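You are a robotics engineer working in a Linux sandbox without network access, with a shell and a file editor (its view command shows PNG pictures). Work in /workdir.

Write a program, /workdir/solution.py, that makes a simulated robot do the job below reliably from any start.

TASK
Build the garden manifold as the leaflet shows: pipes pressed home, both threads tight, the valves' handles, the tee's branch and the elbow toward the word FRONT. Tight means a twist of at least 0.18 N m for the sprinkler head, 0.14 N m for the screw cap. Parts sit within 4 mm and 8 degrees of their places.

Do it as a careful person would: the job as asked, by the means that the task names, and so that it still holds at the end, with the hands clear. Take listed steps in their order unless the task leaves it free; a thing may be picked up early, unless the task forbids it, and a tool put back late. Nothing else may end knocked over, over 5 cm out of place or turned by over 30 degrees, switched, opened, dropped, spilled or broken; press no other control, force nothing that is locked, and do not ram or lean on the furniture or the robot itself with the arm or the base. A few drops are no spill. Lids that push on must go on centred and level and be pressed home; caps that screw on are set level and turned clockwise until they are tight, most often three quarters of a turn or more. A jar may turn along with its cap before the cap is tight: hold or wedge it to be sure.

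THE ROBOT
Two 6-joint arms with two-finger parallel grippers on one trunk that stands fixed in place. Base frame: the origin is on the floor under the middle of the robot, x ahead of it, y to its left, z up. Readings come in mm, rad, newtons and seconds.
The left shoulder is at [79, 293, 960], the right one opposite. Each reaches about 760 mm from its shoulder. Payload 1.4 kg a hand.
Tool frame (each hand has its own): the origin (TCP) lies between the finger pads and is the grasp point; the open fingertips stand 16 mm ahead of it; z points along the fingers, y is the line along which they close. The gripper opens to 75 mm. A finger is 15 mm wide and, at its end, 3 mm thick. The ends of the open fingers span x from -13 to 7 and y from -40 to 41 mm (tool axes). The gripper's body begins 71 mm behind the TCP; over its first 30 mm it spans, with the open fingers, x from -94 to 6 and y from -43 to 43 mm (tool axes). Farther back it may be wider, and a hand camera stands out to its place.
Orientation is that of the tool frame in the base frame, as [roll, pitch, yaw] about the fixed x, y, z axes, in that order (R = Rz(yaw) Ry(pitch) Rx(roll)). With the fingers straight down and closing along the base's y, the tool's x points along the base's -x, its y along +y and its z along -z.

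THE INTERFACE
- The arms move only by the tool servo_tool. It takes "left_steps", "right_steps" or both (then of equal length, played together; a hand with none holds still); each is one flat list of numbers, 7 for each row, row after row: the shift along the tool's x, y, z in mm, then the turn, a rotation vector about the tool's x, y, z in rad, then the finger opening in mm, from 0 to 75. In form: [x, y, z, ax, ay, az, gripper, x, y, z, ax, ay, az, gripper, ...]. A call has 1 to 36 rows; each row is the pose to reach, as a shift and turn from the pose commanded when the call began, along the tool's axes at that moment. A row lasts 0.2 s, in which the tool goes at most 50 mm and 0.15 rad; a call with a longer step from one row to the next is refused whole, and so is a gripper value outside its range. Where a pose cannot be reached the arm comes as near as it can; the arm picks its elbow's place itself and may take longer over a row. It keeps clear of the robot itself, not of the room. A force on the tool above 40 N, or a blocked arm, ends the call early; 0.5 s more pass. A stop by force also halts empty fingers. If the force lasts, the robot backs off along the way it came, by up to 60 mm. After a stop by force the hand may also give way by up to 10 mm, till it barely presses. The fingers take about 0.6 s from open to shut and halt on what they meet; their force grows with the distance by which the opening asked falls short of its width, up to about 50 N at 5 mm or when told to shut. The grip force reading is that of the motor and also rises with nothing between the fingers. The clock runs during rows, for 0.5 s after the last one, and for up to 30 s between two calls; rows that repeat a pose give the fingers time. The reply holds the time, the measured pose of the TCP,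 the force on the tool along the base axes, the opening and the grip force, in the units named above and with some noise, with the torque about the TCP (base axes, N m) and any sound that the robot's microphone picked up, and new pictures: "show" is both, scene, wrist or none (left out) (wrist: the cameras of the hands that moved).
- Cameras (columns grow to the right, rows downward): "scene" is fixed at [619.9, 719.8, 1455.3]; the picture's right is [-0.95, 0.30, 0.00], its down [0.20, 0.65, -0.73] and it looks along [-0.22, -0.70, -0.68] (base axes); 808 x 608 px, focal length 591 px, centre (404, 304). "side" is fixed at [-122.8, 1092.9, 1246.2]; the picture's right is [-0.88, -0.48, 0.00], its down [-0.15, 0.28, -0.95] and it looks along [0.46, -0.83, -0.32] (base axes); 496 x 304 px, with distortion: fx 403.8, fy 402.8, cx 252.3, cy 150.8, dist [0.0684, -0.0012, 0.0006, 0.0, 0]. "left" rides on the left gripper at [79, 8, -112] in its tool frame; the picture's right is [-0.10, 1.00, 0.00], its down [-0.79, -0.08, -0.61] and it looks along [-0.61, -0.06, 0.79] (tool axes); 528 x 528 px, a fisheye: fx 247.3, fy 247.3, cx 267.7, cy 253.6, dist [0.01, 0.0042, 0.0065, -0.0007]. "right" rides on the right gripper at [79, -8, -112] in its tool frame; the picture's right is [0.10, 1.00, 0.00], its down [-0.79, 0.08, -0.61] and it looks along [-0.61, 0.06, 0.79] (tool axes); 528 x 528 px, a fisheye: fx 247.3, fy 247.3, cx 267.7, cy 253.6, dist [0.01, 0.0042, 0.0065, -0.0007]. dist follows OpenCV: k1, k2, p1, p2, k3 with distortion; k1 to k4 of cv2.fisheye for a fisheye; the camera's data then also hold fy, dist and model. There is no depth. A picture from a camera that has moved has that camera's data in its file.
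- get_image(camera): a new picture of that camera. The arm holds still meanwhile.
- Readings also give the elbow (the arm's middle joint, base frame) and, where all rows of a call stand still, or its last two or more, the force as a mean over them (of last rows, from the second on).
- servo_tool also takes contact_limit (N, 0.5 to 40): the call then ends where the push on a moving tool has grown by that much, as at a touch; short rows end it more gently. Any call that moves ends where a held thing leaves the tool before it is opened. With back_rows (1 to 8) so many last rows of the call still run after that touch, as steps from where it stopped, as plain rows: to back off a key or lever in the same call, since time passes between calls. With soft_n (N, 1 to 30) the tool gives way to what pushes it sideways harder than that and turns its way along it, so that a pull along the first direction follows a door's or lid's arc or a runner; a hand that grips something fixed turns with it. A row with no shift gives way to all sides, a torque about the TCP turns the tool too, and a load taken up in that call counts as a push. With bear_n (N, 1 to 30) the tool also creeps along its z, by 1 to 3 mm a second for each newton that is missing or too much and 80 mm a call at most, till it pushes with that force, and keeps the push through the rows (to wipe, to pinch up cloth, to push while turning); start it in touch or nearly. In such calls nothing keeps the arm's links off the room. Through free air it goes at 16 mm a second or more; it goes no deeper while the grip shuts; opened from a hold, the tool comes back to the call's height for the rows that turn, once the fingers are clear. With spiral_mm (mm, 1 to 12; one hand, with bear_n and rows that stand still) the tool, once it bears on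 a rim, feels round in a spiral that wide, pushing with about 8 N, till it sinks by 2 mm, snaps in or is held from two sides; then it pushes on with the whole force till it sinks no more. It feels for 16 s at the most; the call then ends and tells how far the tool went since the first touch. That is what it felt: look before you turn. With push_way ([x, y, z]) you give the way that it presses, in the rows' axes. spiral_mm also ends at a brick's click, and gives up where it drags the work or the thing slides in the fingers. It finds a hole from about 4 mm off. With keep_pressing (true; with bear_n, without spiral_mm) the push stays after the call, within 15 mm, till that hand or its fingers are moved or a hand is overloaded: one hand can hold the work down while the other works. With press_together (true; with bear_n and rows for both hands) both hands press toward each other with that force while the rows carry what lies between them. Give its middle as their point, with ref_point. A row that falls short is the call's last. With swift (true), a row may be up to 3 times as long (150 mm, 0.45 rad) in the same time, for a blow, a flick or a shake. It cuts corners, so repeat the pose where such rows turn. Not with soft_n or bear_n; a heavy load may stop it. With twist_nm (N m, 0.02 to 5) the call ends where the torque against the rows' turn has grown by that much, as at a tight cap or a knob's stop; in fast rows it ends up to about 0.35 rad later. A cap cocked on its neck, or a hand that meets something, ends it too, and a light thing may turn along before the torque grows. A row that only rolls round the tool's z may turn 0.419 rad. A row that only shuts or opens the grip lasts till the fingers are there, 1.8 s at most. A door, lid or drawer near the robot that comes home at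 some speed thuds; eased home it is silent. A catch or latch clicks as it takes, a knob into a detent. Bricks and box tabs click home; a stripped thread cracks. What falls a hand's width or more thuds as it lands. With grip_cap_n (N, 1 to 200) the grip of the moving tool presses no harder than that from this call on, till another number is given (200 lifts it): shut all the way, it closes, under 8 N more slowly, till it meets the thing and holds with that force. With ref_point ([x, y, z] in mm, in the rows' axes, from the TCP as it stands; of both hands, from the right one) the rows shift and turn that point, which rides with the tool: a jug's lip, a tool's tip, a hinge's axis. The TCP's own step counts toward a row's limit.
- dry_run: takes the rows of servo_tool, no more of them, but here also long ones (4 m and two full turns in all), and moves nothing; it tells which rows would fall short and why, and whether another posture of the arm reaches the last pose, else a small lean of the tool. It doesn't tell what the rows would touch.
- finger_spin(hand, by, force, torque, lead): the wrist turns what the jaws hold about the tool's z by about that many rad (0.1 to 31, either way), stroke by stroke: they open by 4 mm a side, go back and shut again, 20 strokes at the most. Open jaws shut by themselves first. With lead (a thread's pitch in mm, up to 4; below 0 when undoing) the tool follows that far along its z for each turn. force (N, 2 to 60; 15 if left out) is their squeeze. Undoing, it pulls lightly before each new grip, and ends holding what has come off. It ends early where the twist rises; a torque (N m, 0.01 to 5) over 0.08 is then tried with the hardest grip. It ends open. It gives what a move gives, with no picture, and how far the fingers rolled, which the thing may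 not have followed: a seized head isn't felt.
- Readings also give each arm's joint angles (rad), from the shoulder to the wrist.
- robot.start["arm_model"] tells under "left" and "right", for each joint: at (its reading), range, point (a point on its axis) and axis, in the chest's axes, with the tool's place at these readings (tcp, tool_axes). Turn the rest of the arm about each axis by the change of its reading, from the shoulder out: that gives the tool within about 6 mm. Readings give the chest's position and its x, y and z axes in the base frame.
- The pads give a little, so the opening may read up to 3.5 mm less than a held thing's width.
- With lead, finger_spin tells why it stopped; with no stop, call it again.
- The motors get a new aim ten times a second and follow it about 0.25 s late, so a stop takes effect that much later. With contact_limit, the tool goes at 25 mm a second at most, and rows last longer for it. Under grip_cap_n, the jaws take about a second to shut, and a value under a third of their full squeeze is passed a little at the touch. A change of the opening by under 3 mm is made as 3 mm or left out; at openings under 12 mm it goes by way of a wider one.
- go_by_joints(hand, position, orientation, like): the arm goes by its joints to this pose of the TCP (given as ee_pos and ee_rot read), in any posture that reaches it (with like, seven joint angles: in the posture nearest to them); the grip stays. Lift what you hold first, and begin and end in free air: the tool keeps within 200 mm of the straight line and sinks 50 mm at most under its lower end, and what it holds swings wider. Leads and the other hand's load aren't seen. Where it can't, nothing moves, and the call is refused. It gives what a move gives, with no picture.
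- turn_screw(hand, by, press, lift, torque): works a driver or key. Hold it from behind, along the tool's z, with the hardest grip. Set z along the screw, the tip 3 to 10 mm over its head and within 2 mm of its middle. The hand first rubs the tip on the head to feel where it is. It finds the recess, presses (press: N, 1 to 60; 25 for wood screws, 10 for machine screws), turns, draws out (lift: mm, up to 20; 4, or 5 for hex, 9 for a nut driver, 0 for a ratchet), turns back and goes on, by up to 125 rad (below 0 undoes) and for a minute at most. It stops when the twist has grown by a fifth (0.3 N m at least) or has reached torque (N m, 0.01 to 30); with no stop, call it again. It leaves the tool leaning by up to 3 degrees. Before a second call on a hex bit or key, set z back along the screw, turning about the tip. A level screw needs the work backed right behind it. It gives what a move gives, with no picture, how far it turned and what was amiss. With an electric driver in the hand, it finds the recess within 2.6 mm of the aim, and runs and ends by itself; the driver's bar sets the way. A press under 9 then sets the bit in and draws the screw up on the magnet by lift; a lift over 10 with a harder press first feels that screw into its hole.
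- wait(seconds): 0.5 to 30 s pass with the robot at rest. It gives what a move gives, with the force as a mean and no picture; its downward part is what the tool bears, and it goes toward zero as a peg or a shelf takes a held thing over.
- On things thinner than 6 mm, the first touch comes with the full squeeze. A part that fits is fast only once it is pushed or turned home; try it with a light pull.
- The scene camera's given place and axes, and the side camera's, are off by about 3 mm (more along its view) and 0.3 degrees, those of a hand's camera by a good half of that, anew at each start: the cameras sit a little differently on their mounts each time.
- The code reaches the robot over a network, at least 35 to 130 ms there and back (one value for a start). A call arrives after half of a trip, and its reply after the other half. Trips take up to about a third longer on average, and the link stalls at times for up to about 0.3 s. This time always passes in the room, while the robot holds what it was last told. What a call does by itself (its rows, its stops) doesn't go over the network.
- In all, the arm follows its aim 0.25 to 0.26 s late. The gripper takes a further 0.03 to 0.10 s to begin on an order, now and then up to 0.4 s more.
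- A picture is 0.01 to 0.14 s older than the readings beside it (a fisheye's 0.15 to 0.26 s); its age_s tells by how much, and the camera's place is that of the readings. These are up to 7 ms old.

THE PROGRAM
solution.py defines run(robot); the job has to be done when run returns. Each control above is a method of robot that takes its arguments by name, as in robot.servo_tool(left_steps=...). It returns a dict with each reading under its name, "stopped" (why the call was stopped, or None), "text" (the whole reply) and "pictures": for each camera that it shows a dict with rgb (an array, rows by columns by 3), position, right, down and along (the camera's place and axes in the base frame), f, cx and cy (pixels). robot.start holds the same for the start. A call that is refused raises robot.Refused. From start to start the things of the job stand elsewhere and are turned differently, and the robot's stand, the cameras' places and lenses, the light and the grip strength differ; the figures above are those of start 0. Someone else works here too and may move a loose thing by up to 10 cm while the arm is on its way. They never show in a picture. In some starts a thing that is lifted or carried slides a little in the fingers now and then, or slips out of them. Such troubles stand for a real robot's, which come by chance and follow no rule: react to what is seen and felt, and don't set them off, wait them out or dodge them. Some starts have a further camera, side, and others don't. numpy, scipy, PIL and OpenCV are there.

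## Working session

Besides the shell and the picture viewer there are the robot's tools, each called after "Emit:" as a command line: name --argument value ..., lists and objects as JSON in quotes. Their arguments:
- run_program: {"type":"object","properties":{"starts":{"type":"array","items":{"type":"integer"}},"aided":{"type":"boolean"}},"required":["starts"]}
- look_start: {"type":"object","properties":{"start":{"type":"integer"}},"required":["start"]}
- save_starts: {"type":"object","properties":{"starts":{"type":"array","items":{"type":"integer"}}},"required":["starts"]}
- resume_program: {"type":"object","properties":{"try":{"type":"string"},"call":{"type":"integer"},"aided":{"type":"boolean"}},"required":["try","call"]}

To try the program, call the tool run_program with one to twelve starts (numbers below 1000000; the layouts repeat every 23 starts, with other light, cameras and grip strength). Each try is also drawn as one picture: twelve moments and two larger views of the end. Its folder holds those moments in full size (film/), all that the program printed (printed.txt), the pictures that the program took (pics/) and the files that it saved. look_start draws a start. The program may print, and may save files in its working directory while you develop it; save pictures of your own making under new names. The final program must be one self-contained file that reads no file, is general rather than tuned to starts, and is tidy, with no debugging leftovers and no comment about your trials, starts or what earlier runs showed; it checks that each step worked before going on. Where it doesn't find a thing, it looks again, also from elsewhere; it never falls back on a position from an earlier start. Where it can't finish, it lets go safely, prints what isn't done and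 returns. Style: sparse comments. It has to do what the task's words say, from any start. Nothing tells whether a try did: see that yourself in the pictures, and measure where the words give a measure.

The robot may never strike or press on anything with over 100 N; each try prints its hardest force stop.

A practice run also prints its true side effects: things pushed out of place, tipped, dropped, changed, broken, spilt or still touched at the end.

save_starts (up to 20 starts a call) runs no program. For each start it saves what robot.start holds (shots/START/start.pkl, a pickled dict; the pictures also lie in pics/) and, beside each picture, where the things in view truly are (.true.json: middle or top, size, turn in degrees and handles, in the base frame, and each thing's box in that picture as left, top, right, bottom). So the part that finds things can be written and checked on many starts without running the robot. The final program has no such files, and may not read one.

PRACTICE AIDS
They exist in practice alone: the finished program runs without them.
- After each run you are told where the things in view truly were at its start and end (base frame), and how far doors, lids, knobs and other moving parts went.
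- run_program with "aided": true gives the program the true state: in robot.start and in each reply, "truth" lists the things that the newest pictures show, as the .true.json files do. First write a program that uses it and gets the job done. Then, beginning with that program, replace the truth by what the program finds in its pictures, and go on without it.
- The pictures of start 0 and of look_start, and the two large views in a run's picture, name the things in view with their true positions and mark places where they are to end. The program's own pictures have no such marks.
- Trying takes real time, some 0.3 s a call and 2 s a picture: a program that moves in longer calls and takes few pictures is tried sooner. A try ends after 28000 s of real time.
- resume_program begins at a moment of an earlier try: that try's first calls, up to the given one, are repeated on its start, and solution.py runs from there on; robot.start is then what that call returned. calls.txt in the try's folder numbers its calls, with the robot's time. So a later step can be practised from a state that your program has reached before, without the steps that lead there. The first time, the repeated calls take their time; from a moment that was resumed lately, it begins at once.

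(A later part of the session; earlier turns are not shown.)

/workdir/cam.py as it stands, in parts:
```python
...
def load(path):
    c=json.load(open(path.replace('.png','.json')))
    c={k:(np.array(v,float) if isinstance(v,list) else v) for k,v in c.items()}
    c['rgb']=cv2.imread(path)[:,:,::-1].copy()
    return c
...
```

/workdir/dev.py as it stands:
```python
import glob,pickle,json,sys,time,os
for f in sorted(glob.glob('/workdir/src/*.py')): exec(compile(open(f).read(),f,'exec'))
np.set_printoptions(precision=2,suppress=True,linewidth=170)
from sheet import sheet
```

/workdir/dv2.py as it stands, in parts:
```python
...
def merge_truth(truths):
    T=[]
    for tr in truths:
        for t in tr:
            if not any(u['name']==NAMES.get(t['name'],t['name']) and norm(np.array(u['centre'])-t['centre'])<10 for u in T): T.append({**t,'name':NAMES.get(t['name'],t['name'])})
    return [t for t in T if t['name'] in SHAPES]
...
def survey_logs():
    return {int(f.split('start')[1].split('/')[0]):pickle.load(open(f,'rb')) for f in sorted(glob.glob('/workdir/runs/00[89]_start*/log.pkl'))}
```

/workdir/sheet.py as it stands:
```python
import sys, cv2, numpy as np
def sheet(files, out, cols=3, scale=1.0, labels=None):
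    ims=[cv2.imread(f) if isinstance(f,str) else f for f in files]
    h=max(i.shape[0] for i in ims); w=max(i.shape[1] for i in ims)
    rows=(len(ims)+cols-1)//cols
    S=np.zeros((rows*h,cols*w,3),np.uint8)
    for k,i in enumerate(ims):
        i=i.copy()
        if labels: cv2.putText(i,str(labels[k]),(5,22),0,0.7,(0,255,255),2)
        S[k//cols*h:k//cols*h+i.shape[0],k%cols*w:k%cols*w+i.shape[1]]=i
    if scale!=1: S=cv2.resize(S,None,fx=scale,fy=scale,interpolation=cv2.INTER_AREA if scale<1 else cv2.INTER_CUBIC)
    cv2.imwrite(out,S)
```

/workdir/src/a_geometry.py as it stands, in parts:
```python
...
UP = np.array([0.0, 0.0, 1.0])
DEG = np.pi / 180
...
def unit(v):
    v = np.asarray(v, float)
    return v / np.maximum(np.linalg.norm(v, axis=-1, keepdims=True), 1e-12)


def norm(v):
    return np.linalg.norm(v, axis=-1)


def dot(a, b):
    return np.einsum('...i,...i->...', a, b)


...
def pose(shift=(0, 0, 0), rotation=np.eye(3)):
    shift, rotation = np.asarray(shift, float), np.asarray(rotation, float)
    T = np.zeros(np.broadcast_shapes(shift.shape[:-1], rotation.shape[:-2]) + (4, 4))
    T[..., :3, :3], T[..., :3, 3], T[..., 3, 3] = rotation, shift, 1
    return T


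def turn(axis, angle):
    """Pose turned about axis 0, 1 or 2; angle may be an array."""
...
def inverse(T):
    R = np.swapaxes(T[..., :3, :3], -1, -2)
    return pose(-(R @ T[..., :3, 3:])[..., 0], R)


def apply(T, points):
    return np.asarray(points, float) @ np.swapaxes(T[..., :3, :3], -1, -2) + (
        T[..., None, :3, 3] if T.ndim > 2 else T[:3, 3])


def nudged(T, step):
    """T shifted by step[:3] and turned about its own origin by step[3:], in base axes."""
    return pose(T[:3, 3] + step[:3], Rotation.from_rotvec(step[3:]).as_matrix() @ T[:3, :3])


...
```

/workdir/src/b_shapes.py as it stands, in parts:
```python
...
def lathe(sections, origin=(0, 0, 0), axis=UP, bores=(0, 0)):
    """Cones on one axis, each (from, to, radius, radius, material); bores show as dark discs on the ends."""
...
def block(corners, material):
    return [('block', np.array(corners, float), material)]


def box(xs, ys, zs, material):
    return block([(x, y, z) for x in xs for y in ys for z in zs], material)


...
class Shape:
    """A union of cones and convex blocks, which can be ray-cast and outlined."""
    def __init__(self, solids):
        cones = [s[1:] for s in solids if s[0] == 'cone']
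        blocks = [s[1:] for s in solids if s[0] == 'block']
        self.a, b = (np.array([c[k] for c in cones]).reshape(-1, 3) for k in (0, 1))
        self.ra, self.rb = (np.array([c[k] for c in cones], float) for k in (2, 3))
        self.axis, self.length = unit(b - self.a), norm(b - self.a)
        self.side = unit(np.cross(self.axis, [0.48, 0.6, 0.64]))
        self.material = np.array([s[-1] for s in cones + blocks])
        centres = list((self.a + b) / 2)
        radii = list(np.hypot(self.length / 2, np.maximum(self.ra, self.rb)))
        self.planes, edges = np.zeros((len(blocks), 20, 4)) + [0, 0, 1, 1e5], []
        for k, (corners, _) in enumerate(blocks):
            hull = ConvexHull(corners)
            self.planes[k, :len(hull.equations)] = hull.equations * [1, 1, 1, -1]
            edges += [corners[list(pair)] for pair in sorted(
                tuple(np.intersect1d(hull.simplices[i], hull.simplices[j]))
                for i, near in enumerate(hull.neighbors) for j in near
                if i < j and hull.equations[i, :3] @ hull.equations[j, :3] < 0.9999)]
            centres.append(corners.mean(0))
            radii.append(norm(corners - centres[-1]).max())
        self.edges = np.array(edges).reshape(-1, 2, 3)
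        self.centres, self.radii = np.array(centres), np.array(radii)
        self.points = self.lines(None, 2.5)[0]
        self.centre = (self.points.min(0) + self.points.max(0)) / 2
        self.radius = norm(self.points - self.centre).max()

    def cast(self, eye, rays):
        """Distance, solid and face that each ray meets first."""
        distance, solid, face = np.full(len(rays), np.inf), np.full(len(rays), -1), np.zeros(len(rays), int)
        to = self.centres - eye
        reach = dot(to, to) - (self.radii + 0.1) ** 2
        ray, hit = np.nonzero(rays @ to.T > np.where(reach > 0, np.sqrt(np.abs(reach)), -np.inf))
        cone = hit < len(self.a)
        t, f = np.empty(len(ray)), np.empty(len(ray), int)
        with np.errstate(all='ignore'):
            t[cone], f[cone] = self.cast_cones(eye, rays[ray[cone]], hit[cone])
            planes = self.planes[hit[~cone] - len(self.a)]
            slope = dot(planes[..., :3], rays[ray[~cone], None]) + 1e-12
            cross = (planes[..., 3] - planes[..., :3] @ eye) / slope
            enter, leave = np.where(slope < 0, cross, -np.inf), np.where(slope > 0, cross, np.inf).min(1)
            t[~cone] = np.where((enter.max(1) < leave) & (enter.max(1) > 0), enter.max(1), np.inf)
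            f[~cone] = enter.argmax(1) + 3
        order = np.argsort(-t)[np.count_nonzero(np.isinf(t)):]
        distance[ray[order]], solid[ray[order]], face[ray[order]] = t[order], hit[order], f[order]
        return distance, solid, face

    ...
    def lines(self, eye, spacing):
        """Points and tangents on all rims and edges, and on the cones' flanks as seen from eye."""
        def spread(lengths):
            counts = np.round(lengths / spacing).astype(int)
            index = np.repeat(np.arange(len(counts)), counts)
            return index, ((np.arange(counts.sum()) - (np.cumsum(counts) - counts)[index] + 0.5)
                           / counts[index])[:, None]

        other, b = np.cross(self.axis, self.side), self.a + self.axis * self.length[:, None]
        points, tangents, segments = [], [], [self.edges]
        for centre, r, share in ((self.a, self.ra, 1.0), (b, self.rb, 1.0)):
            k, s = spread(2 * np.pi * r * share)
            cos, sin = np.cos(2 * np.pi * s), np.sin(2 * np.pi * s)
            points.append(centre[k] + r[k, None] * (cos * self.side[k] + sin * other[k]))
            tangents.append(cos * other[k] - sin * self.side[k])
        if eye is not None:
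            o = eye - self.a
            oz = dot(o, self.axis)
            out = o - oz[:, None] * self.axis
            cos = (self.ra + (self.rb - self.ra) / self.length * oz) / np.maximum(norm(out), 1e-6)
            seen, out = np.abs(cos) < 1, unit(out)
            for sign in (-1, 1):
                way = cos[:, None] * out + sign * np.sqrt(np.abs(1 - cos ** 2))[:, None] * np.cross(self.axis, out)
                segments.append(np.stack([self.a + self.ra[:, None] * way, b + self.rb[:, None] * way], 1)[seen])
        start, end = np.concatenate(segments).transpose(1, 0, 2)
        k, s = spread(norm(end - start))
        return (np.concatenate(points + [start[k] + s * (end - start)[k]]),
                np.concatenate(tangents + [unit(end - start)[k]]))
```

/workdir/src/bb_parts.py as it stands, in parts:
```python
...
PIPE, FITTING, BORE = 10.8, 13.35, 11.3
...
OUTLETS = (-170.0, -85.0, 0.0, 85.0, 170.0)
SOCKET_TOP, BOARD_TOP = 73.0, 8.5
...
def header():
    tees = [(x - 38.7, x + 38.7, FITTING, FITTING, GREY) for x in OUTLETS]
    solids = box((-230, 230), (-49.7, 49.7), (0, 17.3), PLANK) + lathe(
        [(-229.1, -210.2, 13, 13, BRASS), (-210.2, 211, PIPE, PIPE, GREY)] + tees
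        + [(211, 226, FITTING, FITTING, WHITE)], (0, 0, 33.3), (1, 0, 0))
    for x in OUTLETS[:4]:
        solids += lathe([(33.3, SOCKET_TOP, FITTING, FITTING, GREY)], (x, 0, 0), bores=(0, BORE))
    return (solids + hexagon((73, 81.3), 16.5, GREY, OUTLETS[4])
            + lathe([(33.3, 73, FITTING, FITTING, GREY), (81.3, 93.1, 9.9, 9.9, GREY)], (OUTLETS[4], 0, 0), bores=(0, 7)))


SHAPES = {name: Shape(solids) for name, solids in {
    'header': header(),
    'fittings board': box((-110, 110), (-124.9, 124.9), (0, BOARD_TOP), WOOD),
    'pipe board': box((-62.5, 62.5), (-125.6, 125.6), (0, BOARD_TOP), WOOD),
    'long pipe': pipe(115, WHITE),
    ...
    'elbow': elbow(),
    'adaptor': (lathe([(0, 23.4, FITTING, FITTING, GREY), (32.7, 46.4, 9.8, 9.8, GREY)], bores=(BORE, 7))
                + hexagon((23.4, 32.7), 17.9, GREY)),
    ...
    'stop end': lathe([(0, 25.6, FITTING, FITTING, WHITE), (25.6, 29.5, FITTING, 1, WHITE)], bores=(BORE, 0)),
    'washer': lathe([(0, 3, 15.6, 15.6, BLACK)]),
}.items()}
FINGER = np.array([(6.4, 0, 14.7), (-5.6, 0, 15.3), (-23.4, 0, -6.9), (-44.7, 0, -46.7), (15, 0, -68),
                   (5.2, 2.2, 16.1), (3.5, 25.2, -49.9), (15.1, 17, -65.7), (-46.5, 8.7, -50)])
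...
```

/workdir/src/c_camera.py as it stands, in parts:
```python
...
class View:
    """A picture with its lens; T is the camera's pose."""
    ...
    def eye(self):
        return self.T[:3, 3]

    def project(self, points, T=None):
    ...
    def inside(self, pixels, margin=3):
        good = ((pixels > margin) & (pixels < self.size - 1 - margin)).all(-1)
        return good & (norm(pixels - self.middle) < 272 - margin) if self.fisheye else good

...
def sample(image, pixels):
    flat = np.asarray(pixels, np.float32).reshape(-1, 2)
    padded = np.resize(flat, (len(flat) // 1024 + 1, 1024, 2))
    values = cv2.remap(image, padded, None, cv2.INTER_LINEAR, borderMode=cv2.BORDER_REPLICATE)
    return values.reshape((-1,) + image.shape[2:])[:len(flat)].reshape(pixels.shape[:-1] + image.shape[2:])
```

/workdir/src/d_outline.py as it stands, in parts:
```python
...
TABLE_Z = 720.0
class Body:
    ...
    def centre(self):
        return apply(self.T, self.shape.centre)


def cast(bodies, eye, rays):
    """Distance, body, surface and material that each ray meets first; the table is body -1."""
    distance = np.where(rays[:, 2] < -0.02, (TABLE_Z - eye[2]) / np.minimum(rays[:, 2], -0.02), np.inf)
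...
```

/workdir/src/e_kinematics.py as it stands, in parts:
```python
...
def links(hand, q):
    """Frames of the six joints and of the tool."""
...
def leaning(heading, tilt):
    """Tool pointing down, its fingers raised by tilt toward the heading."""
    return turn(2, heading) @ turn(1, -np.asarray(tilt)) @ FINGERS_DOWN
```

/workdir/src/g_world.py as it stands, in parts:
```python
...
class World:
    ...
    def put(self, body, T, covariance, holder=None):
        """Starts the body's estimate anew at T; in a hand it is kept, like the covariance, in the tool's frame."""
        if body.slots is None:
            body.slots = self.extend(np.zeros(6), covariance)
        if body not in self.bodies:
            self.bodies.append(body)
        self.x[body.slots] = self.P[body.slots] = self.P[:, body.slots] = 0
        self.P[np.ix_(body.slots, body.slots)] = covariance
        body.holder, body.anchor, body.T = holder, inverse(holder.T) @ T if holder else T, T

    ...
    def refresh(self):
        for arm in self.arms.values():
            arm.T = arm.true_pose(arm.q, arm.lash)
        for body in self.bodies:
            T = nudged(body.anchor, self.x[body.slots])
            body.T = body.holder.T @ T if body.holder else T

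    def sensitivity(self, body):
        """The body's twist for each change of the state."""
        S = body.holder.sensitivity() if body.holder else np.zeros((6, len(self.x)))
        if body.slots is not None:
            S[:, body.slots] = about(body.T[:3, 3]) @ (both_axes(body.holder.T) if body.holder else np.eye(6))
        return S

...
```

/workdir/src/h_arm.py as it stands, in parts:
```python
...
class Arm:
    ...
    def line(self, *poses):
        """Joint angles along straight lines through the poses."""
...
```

View /workdir/v/a.png

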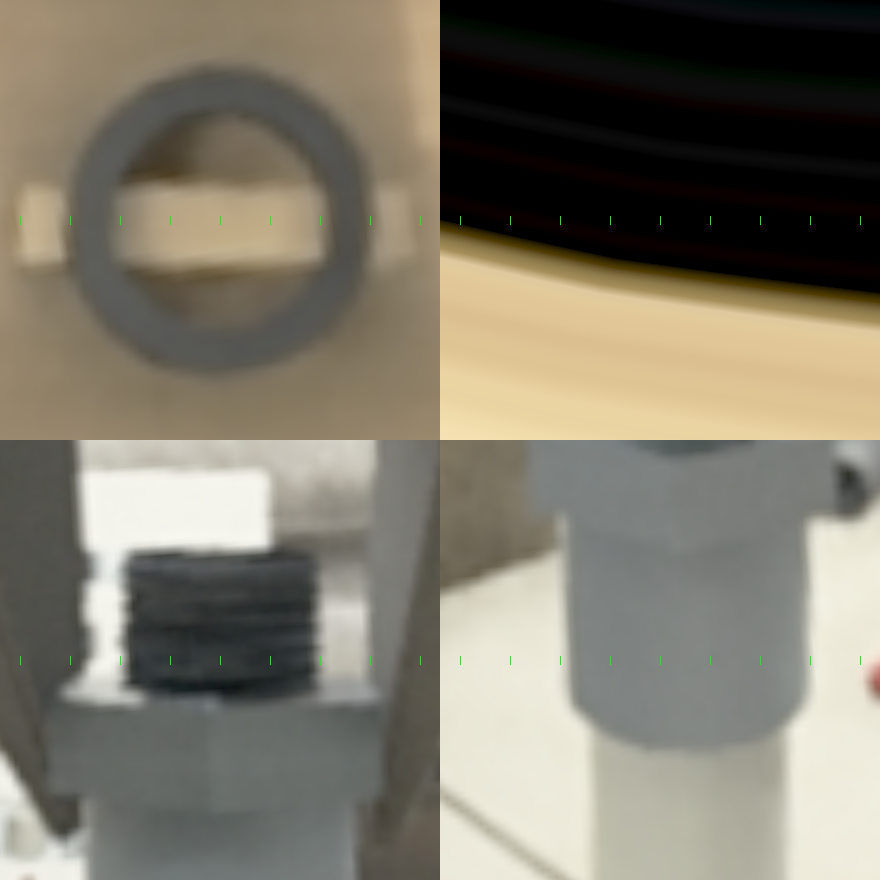

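```bash
cd /workdir
cat > t9.py <<'E'
from dev import *
from dv2 import *
L=survey_logs(); REG=pickle.load(open('reg.pkl','rb')); s0=sorted(L)[0]
print(type(L[s0]),len(L[s0]),type(L[s0][0]),L[s0][0].keys() if isinstance(L[s0][0],dict) else [type(x) for x in L[s0][0]]); print(type(REG),list(REG)[:3],type(REG[list(REG)[0]]))
E
python t9.py; cat reg.py; cat x_survey.py | head -30
```

```text
<class 'list'> 12 <class 'dict'> dict_keys(['tag', 'hand', 'pic', 'pose', 'truth', 'gap'])
<class 'dict'> [(46, 0), (46, 1), (46, 2)] <class 'tuple'>
from dv import coarse,fit
from dv2 import *
import dv
V,BT=pickle.load(open('calib.pkl','rb'))
_,BS=dv.load_calib()
for s,B in BS.items():
    w=[b for b in B if b.name=='rubber washer'][0]; f=[b for b in B if b.name=='fboard'][0]; p=[b for b in B if b.name=='pboard'][0]
    print(s,apply(inverse(f.T),w.T[:3,3]),[apply(inverse(p.T),b.T[:3,3])[:2] for b in B if b.name=='long pipe'])
R={}
for s,L in survey_logs().items():
    B=truth_bodies([l['truth'] for l in L]); Bok=[b for b in B if b.ok]; q=[]
    for i,l in enumerate(L):
        v=View(l['pic']); T0=v.T; G=Body('g',gripper(l['gap']),l['pose'])
        o=Outline(v,Bok,B+[G]); coarse(v,o,8); G.T=v.T@inverse(T0)@l['pose']; o,C=fit(v,[],Bok,B+[G],T0,cs=(8,.1))
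        q.append(o.w.sum()/o.length.sum()*3); R[s,i]=(v.T,v.T@inverse(T0)@l['pose'],q[-1])
    print(s,'%.2f'%min(q),end='; ')
pickle.dump(R,open('reg.pkl','wb'))
import pickle
def run(robot):
    LOG=[]
    def rd(r,h): return pose(r[h+'_ee_pos'],Rotation.from_euler('xyz',r[h+'_ee_rot']).as_matrix())
    C={h:rd(robot.start,h) for h in SIDES}; TR=[robot.start['truth']]
    def go(G,tag):
        args={}; G={h:pose(g[:3])@leaning(g[3]*DEG,g[4]*DEG) for h,g in G.items()}
        for h in G:
            while solve_joints(h,G[h])[1]<.05: G[h]=G[h]@turn(1,-.05)
        n=int(max(max(norm(offset(G[h],C[h])[:3])/40,norm(offset(G[h],C[h])[3:])/.12) for h in G))+1
        for h in G:
            T=np.array([nudged(C[h],offset(G[h],C[h])*min(1,k/n)) for k in range(1,n+3)]); rel=inverse(C[h])@T
            args[h+'_steps']=[float(x) for x in np.c_[rel[:,:3,3],Rotation.from_matrix(rel[:,:3,:3]).as_rotvec(),np.full(len(T),75)].ravel()]; C[h]=T[-1]
        r=robot.servo_tool(**args,show='wrist'); TR.append(r['truth'])
        if r['stopped'] or 'reach' in r['text']: print(tag,r['text'][:200])
        for h in G: LOG.append(dict(tag=tag,hand=h,pic=r['pictures'][h],pose=rd(r,h),truth=r['truth'],gap=r[h+'_finger_gap']))
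    go({'left':(370,330,1000,0,10),'right':(370,-330,1000,0,10)},'first')
    T={t['name']:t for tr in TR for t in tr}
    x,y=T['rubber washer']['centre'][:2]; hx,hy=T['manifold header']['centre'][:2]; px,py=x+90,y+637
    go({'left':(px-15,py+80,925,-10,20),'right':(x+72,y-145,905,10,20)},'a')
    go({'left':(px+80,py,900,0,35),'right':(x+195,y-55,875,0,35)},'b')
    go({'left':(px-15,py-80,925,10,20),'right':(x+72,y+35,905,-10,20)},'c')
    go({'left':(hx-30,hy+140,930,-15,25),'right':(hx-30,hy-140,930,15,25)},'h')
    go({'left':(hx-10,hy+150,850,-30,45),'right':(hx-10,hy-150,850,30,45)},'g')
    pickle.dump(LOG,open('log.pkl','wb'))
```

```bash
cd /workdir; cat > t9.py <<'E'
from dev import *
from dv2 import *
L=survey_logs(); REG=pickle.load(open('reg.pkl','rb')); ims=[]
for s in (46,47,49,53,54,62):
    w=[t for t in merge_truth([l['truth'] for l in L[s]]) if t['name']=='washer'][0]['centre']
    X,Y=np.meshgrid(np.arange(-110,420,2.),np.arange(950,-350,-2.)); P=np.dstack([X+w[0],Y+w[1],X*0+720]); im=np.zeros(X.shape+(3,))
    for i in (0,1):
        v=View(L[s][i]['pic']); v.T=REG[s,i][0]; px=v.project(P); m=v.inside(px)&((P[...,1]>0)==(i==0)); im[m]=sample(v.rgb,px)[m]
    im=np.ascontiguousarray((255*(im/255)**.7).astype(np.uint8)[:,:,::-1])
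    for x in range(-100,420,100): cv2.line(im,((x+110)//2,0),((x+110)//2,700),(0,255,0) if x==0 else (0,120,0))
    for y in range(-300,950,100): cv2.line(im,(0,(950-y)//2),(300,(950-y)//2),(0,255,0) if y==0 else (0,120,0))
    ims.append(im)
cv2.imwrite('v/a.png',np.hstack(ims))
E
python t9.py
```

```text
(no output)
```

View /workdir/v/a.png

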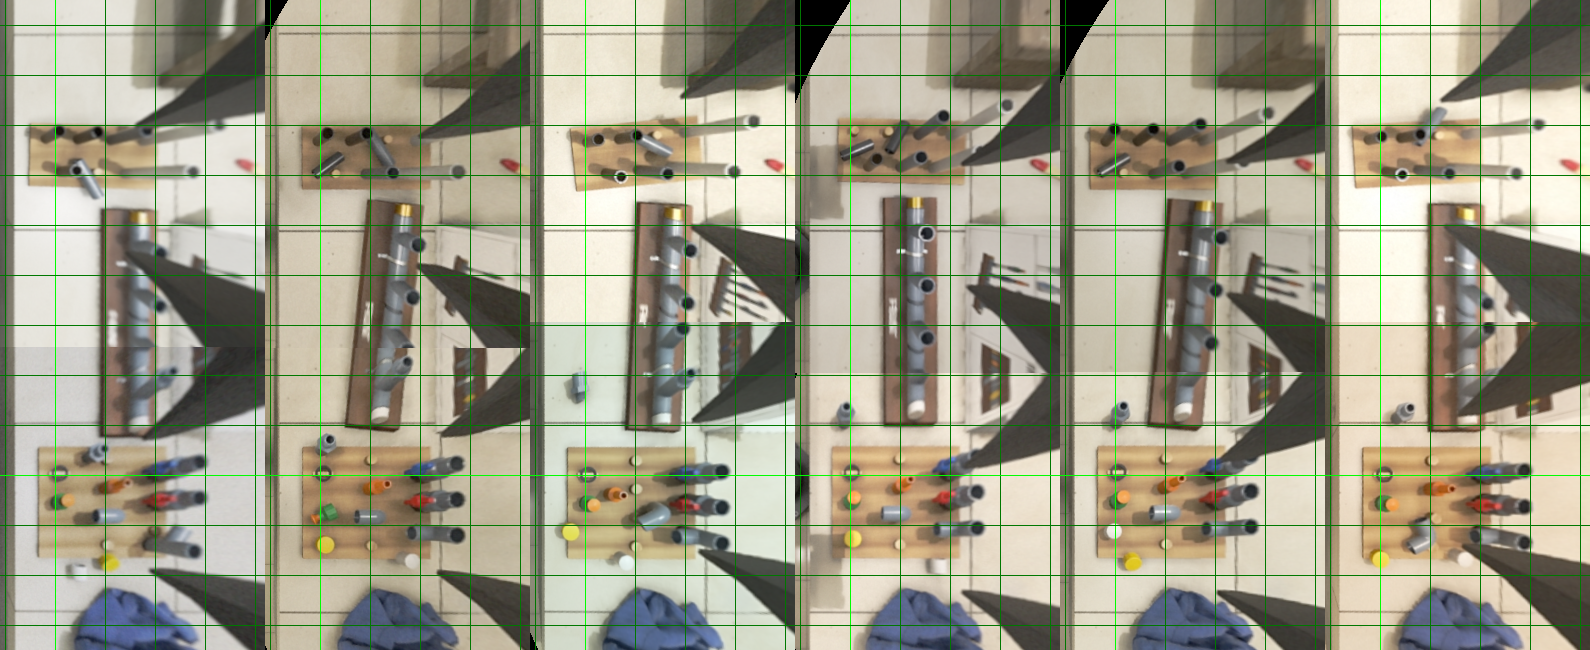

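```bash
cd /workdir
python - <<'E'
s=open('src/b_shapes.py').read()
s=s.replace("""        self.planes, edges = np.zeros((len(blocks), 20, 4)) + [0, 0, 1, 1e5], []
""","""        self.planes, edges, self.facets = np.zeros((len(blocks), 20, 4)) + [0, 0, 1, 1e5], [], []
""")
s=s.replace("""            centres.append(corners.mean(0))
""","""            self.facets += list(corners[hull.simplices])
            centres.append(corners.mean(0))
""")
s=s.replace("""        self.centre = (self.points.min(0) + self.points.max(0)) / 2
""","""        self.centre, self.half = (self.points.min(0) + self.points.max(0)) / 2, np.ptp(self.points, axis=0) / 2
""")
s=s.replace("""    def cast(self, eye, rays):""","""    def distances(self, points):
        \"\"\"Signed distance from each point to each solid.\"\"\"
        z = points @ self.axis.T - dot(self.a, self.axis)
        r = np.sqrt(np.abs(dot(points, points)[:, None] - 2 * points @ self.a.T + dot(self.a, self.a) - z * z))
        side = r - self.ra - (self.rb - self.ra) * np.clip(z / self.length, 0, 1)
        end = np.abs(z - self.length / 2) - self.length / 2
        cones = np.hypot(np.maximum(side, 0), np.maximum(end, 0)) + np.minimum(np.maximum(side, end), 0)
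        blocks = [(points @ planes[:, :3].T - planes[:, 3]).max(1) for planes in self.planes]
        return np.column_stack([cones] + blocks)

    def skin(self, spacing):
        \"\"\"Points all over the surface.\"\"\"
        points = [self.lines(None, spacing)[0]]
        for a, axis, side, length, ra, rb in zip(self.a, self.axis, self.side, self.length, self.ra, self.rb):
            for s in np.linspace(0, 1, int(length / spacing) + 2)[1:-1]:
                r = ra + s * (rb - ra)
                angles = np.arange(0, 2 * np.pi, spacing / max(r, spacing))[:, None]
                points.append(a + s * length * axis + r * (np.cos(angles) * side + np.sin(angles) * np.cross(axis, side)))
        for corners in self.facets:
            n = int(norm(corners - np.roll(corners, 1, 0)).max() / spacing) + 1
            points.append(np.array([(i, j, n - i - j) for i in range(n + 1) for j in range(n + 1 - i)]) / n @ corners)
        points = np.concatenate(points)
        points = points[self.distances(points).min(1) > -0.5]
        return points[np.sort(np.unique(np.round(points / spacing), axis=0, return_index=True)[1])]

    def cast(self, eye, rays):""")
s=s.replace("""        for centre, r, share in ((self.a, self.ra, 1.0), (b, self.rb, 1.0)):
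            k, s = spread(2 * np.pi * r * share)""","""        for centre, r in ((self.a, self.ra), (b, self.rb)):
            k, s = divide(2 * np.pi * r)""").replace("def spread(lengths)","def divide(lengths)").replace("k, s = spread(norm(end - start))","k, s = divide(norm(end - start))")
open('src/b_shapes.py','w').write(s)

s=open('src/bb_parts.py').read()
s=s.replace("(81.3, 93.1, 9.9, 9.9, GREY)], (OUTLETS[4], 0, 0), bores=(0, 7)))","(81.3, 93.1, 9.8, 9.8, HOLE)], (OUTLETS[4], 0, 0)))")
s=s.replace("(32.7, 46.4, 9.8, 9.8, GREY)], bores=(BORE, 7))","(32.7, 46.4, 9.7, 9.7, HOLE)], bores=(BORE, 0))")
s=s.replace("""SHAPES = {name""","""def board(half_x, half_y, pegs, radius, height):
    return sum((lathe([(BOARD_TOP, BOARD_TOP + height, radius, radius, WOOD)], (x, y, 0)) for x, y in pegs),
               box((-half_x, half_x), (-half_y, half_y), (0, BOARD_TOP), WOOD))


FITTING_PEGS = [(x, 86.9) for x in (-54.5, 0.5, 55.5)] + [(x, 3.9) for x in (-82.5, -27.5, 27.5, 82.5)]
PIPE_PEGS = [(-32, 94), (32, 61), (-32, 31), (32, -2), (-32, -32), (32, -65), (-32, -95)]
WASHER_REST = (-54.5, -88.2, 16.6)
SHAPES = {name""")
s=s.replace("box((-110, 110), (-124.9, 124.9), (0, BOARD_TOP), WOOD),","(board(110, 124.9, FITTING_PEGS, 10, 12)\n                       + box((-58.5, -50.5), (-107.7, -68.7), (BOARD_TOP, WASHER_REST[2]), WOOD)),")
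s=s.replace("box((-62.5, 62.5), (-125.6, 125.6), (0, BOARD_TOP), WOOD),","board(62.5, 125.6, PIPE_PEGS, 8, 16),")
s=s.replace("lathe([(0, 3, 15.6, 15.6, BLACK)])","lathe([(0, 3, 15.5, 15.5, BLACK)])")
open('src/bb_parts.py','w').write(s)

s=open('src/g_world.py').read()
s=s.replace('''        """Starts the body's estimate anew at T; in a hand it is kept, like the covariance, in the tool's frame."""''','''        """Starts the body's estimate anew at T; it and the covariance are kept in the frame of any holder."""''')
s=s.replace('''        if body not in self.bodies:
            self.bodies.append(body)
''','''        if body in self.bodies:
            self.bodies.remove(body)
        self.bodies.append(body)
''')
s=s.replace('''        for body in self.bodies:
            T = nudged(''','''        for body in sorted(self.bodies, key=Body.storey):
            T = nudged(''')
s=s.replace('''        S = body.holder.sensitivity() if body.holder else np.zeros((6, len(self.x)))
''','''        if isinstance(body.holder, Body):
            S = self.sensitivity(body.holder)
        else:
            S = body.holder.sensitivity() if body.holder else np.zeros((6, len(self.x)))
''')
s=s.replace('''        if body in self.bodies:
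            self.bodies.remove(body)
        self.bodies.append(body)
''','''        if body not in self.bodies:
            self.bodies.append(body)
''')
open('src/g_world.py','w').write(s)
s=open('src/d_outline.py').read()
s=s.replace('''        return apply(self.T, self.shape.centre)
''','''        return apply(self.T, self.shape.centre)

    def storey(self):
        return self.holder.storey() + 1 if isinstance(self.holder, Body) else 0
''')
open('src/d_outline.py','w').write(s)
E
cat > src/i_clear.py <<'E'


# ---------------------------------------------------------------- keeping clear of things

FAR = 25.0
FINGER_SKIN = Shape(block(FINGER, ROBOT)).skin(7)
PALM = [(x, y, -84, 17) for x in (-80, -56, -32, -8) for y in (-36, -12, 12, 36)]
WRIST = [(-44, 0, z, 40) for z in (-115, -145, -175)]
CAMERA = [(79, 0, -116, 26), (50, 0, -120, 22), (20, 0, -120, 22)]


def balls(points, radius=0.0):
    return np.c_[points, np.full(len(points), radius)]


def hand_balls(gap):
    finger = FINGER_SKIN + [0, gap / 2, 0]
    return np.vstack([balls(finger), balls(finger * [1, -1, 1]), PALM, WRIST, CAMERA])


def carried(T, local):
    """Balls (x, y, z, radius) given in a frame, at each pose of that frame."""
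    points = apply(T, local[:, :3])
    return np.concatenate([points, np.broadcast_to(local[:, 3:], points.shape[:-1] + (1,))], -1)


def forearm_balls(hand, q):
    elbow, wrist = (frame[..., :3, 3] for frame in links(hand, q)[2:4])
    points = np.stack([wrist + s * (elbow - wrist) for s in (0, 0.25, 0.5)], -2)
    return np.concatenate([points, np.full(points.shape[:-1] + (1,), 45.0)], -1)


def clearance(sets, bodies, floor=TABLE_Z):
    """For each set of balls, the least distance to the bodies and the table, up to FAR."""
    points, radii = sets[..., :3].reshape(-1, 3), sets[..., 3].ravel()
    gaps = np.minimum(points[:, 2] - radii - floor, FAR)
    low, high = points.min(0, initial=np.inf), points.max(0, initial=-np.inf)
    for body in bodies:
        centre, half = body.centre, np.abs(body.T[:3, :3]) @ body.shape.half + FAR
        if (centre + half + 45 > low).all() and (centre - half - 45 < high).all():
            near = np.flatnonzero(points[:, 2] - radii < centre[2] + half[2])
            near = near[(np.abs(points[near] - centre) < half + radii[near, None]).all(1)]
            distance = body.shape.distances(apply(inverse(body.T), points[near])).min(1) - radii[near]
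            gaps[near] = np.minimum(gaps[near], distance)
    return gaps.reshape(sets.shape[:-1]).min(-1, initial=FAR)


def surroundings(fittings, pipes):
    """Room kept for what stands behind and beside the two boards, and for the robot's trunk."""
    x, right, left = (fittings.T[0, 3] + pipes.T[0, 3]) / 2, fittings.T[1, 3], pipes.T[1, 3]
    behind = block([(x + dx, y, TABLE_Z + z) for dx, z in ((140, 0), (230, 260), (400, 260), (400, 0))
                    for y in (right + 130, left - 110)], UNKNOWN)
    zones = [behind, box((x - 60, x + 200), (right - 400, right - 165), (TABLE_Z, TABLE_Z + 90), UNKNOWN),
             box((x + 100, x + 400), (left + 125, left + 400), (TABLE_Z, TABLE_Z + 350), UNKNOWN),
             box((-100, 125), (-400, 400), (0, 1020), UNKNOWN)]
    return [Body('surroundings', Shape(zone), np.eye(4)) for zone in zones]
E
cat > src/j_grips.py <<'E'


# ---------------------------------------------------------------- ways to hold and to rest each part

ROUND, PLAY = 24, 16.0
EVERY_SPIN = tuple(range(0, 360, 15))


def zone(height, width, cost=0.0, spins=(0,), depths=(0, 7), frame=np.eye(4)):
    return frame @ pose([0, 0, height]), width, cost, spins, depths


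def pipe_zones(*heights):
    return [zone(height, 2 * PIPE, 0.004 * height, depths=(0,)) for height in heights]


VALVE_ZONES = [zone(69, 2 * FITTING, 0.1, EVERY_SPIN, (3,)), zone(42, 37, 0.2, (90, 270), (5,))]
# each part's number of turns that look alike, and where the pads may take it
HOLDS = {
    'long pipe': (ROUND, pipe_zones(50, 68, 85, 100)),
    'short pipe': (ROUND, pipe_zones(44, 54, 66)),
    'stub pipe': (ROUND, pipe_zones(42, 50)),
    'blue valve': (1, VALVE_ZONES),
    'red valve': (1, VALVE_ZONES),
    'tee': (1, [zone(42, 2 * FITTING, 0, (90, 270), (0,)), zone(66, 2 * FITTING, 0.15, EVERY_SPIN, (3,))]),
    'elbow': (1, [zone(24, 2 * FITTING, 0, (90, 270)), zone(27, 53.2, 0.8, (0, 180), (3,), pose([0, -13.2, 0])),
                  zone(29, 2 * FITTING, 1.0, (0, 180), (4,), pose([0, 0, 40]) @ turn(0, np.pi / 2))]),
    'adaptor': (6, [zone(28, 31, 0, (90,)), zone(11, 2 * FITTING, 0.5, (0, 15, 30, 45), (7,)),
                    zone(41, 19.4, 0.8, (0, 15, 30, 45), (10,))]),
    'hose tail': (ROUND, [zone(16, 2 * FITTING)]),
    'sprinkler head': (ROUND, [zone(10, 31.8, depths=(6, 9))]),
    'screw cap': (ROUND, [zone(10, 31.2, depths=(6, 9))]),
    'stop end': (ROUND, [zone(15, 2 * FITTING, depths=(2, 7))]),
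    'washer': (ROUND, [zone(1.5, 31, depths=(10, 12.5))]),
}


class Kind:
    """All grips that suit a part, as tool poses in its frame, and the poses in which it rests on a level top."""

    def __init__(self, name):
        self.shape, (order, zones) = SHAPES[name], HOLDS[name]
        self.round, self.alike = order == ROUND, turn(2, np.arange(order) * 2 * np.pi / order)
        self.skin = balls(self.shape.skin(7))
        itself, tilts = [Body(name, self.shape, np.eye(4))], np.arange(-135, 136, 7.5) * DEG
        grips, widths, costs = [], [], []
        for frame, width, cost, spins, depths in zones:
            for spin in spins:
                for depth in depths:
                    G = frame @ leaning(spin * DEG, tilts) @ pose([0, 0, -depth])
                    shut = clearance(carried(G, hand_balls(width + 3)), itself, -np.inf)
                    wide = clearance(carried(G @ pose([0, 0, -12]), hand_balls(width + PLAY)), itself, -np.inf)
                    palm = clearance(carried(G, np.array(PALM + CAMERA)), itself, -np.inf)
                    good = (shut > 1) & (wide > 2) & (palm > 5)
                    grips += list(G[good])
                    widths += [width] * good.sum()
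                    costs += [cost + 0.01 * depth] * good.sum()
        self.grips, self.widths, self.costs = np.array(grips), np.array(widths), np.array(costs)
        self.rests = self.resting_poses()

    def resting_poses(self):
        skin = self.shape.skin(3)
        mass, corners = skin.mean(0), self.shape.points
        if self.round:
            angles = np.radians(np.arange(181.0))
            downs = np.c_[np.sin(angles), 0 * angles, -np.cos(angles)]
        else:
            downs = ConvexHull(corners).equations[:, :3]
        heights = ((corners - mass) @ downs.T).max(0)
        rests, taken = [np.eye(4)], [-UP]
        for k in np.argsort(heights):
            lowest = heights[k] <= heights[downs @ downs[k] > np.cos(10 * DEG)].min() + 0.02
            if lowest and (self.alike[:, :3, :3] @ downs[k] @ np.transpose(taken)).max() < np.cos(20 * DEG):
                R = Rotation.align_vectors([-UP], [downs[k]])[0].as_matrix()
                rests.append(pose(heights[k] * UP - R @ mass, R))
                taken.append(downs[k])
        return rests

    def squared(self, T):
        """T with a round part turned about its axis so that its y axis lies level."""
        across = np.cross(UP, T[:3, 2])
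        if not self.round or norm(across) < 0.15:
            return T
        return pose(T[:3, 3], np.column_stack([np.cross(unit(across), T[:3, 2]), unit(across), T[:3, 2]]))


kind_of = lru_cache(None)(Kind)
E
python - <<'E'
from dev import *
for n in HOLDS:
    t=time.time(); k=kind_of(n); print(n,len(k.grips),len(k.skin),'%.1fs'%(time.time()-t),[np.round(-r[2,:3],2).tolist() for r in k.rests])
print(len(hand_balls(30)))
E
```

```text
long pipe 141 140 0.0s [[-0.0, -0.0, -1.0], [1.0, -0.0, -0.0], [0.0, -0.0, 1.0]]
short pipe 111 100 0.0s [[-0.0, -0.0, -1.0], [1.0, -0.0, -0.0], [0.0, -0.0, 1.0]]
stub pipe 74 84 0.0s [[-0.0, -0.0, -1.0], [1.0, -0.0, -0.0], [0.0, -0.0, 1.0]]
blue valve 342 248 0.5s [[-0.0, -0.0, -1.0], [-0.97, -0.26, 0.05], [0.97, -0.26, 0.05], [0.78, -0.48, -0.4], [-0.76, -0.48, -0.44], [-0.0, -1.0, -0.0], [0.73, -0.39, 0.56], [-0.0, -0.59, -0.81], [-0.56, -0.4, 0.73], [0.0, -0.0, 1.0]]
red valve 342 248 0.4s [[-0.0, -0.0, -1.0], [-0.97, -0.26, 0.05], [0.97, -0.26, 0.05], [0.78, -0.48, -0.4], [-0.76, -0.48, -0.44], [-0.0, -1.0, -0.0], [0.73, -0.39, 0.56], [-0.0, -0.59, -0.81], [-0.56, -0.4, 0.73], [0.0, -0.0, 1.0]]
tee 704 205 0.3s [[-0.0, -0.0, -1.0], [1.0, -0.0, 0.0], [-1.0, -0.0, 0.0], [0.91, 0.42, 0.0], [-0.88, 0.47, 0.0], [0.69, 0.72, 0.0], [-0.65, 0.76, 0.0], [0.39, 0.92, 0.0], [-0.34, 0.94, 0.0], [0.03, 1.0, 0.0], [0.93, -0.26, -0.26], [0.93, -0.26, 0.27], [-0.84, -0.39, -0.39], [-0.83, -0.39, 0.4], [-0.0, -1.0, -0.0], [0.0, -0.0, 1.0]]
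elbow 276 146 0.1s [[-0.0, -0.0, -1.0], [-1.0, 0.0, -0.0], [1.0, 0.0, -0.0], [0.93, -0.26, -0.26], [0.74, 0.48, 0.47], [-0.68, 0.51, 0.52], [-0.72, 0.67, 0.15], [-0.84, -0.39, -0.39], [-0.43, 0.23, 0.87], [-0.12, 0.7, 0.7], [-0.43, 0.87, 0.23], [0.13, 0.26, 0.96], [-0.05, 0.96, 0.26], [-0.0, -1.0, -0.0]]
adaptor 198 120 0.1s [[-0.0, -0.0, -1.0], [-0.5, 0.86, -0.09], [-0.77, 0.61, -0.18], [-0.46, 0.8, 0.39], [-0.68, 0.55, 0.49], [0.0, -0.0, 1.0]]
hose tail 74 94 0.0s [[-0.0, -0.0, -1.0], [1.0, -0.0, -0.0], [0.0, -0.0, 1.0]]
sprinkler head 74 81 0.0s [[-0.0, -0.0, -1.0], [0.98, -0.0, 0.19], [0.29, -0.0, 0.96]]
screw cap 74 60 0.0s [[-0.0, -0.0, -1.0], [0.0, -0.0, 1.0], [1.0, -0.0, -0.0]]
stop end 74 65 0.0s [[-0.0, -0.0, -1.0], [1.0, -0.0, -0.0], [0.29, -0.0, 0.96]]
washer 74 12 0.0s [[-0.0, -0.0, -1.0], [0.0, -0.0, 1.0], [1.0, -0.0, -0.0]]
390
```

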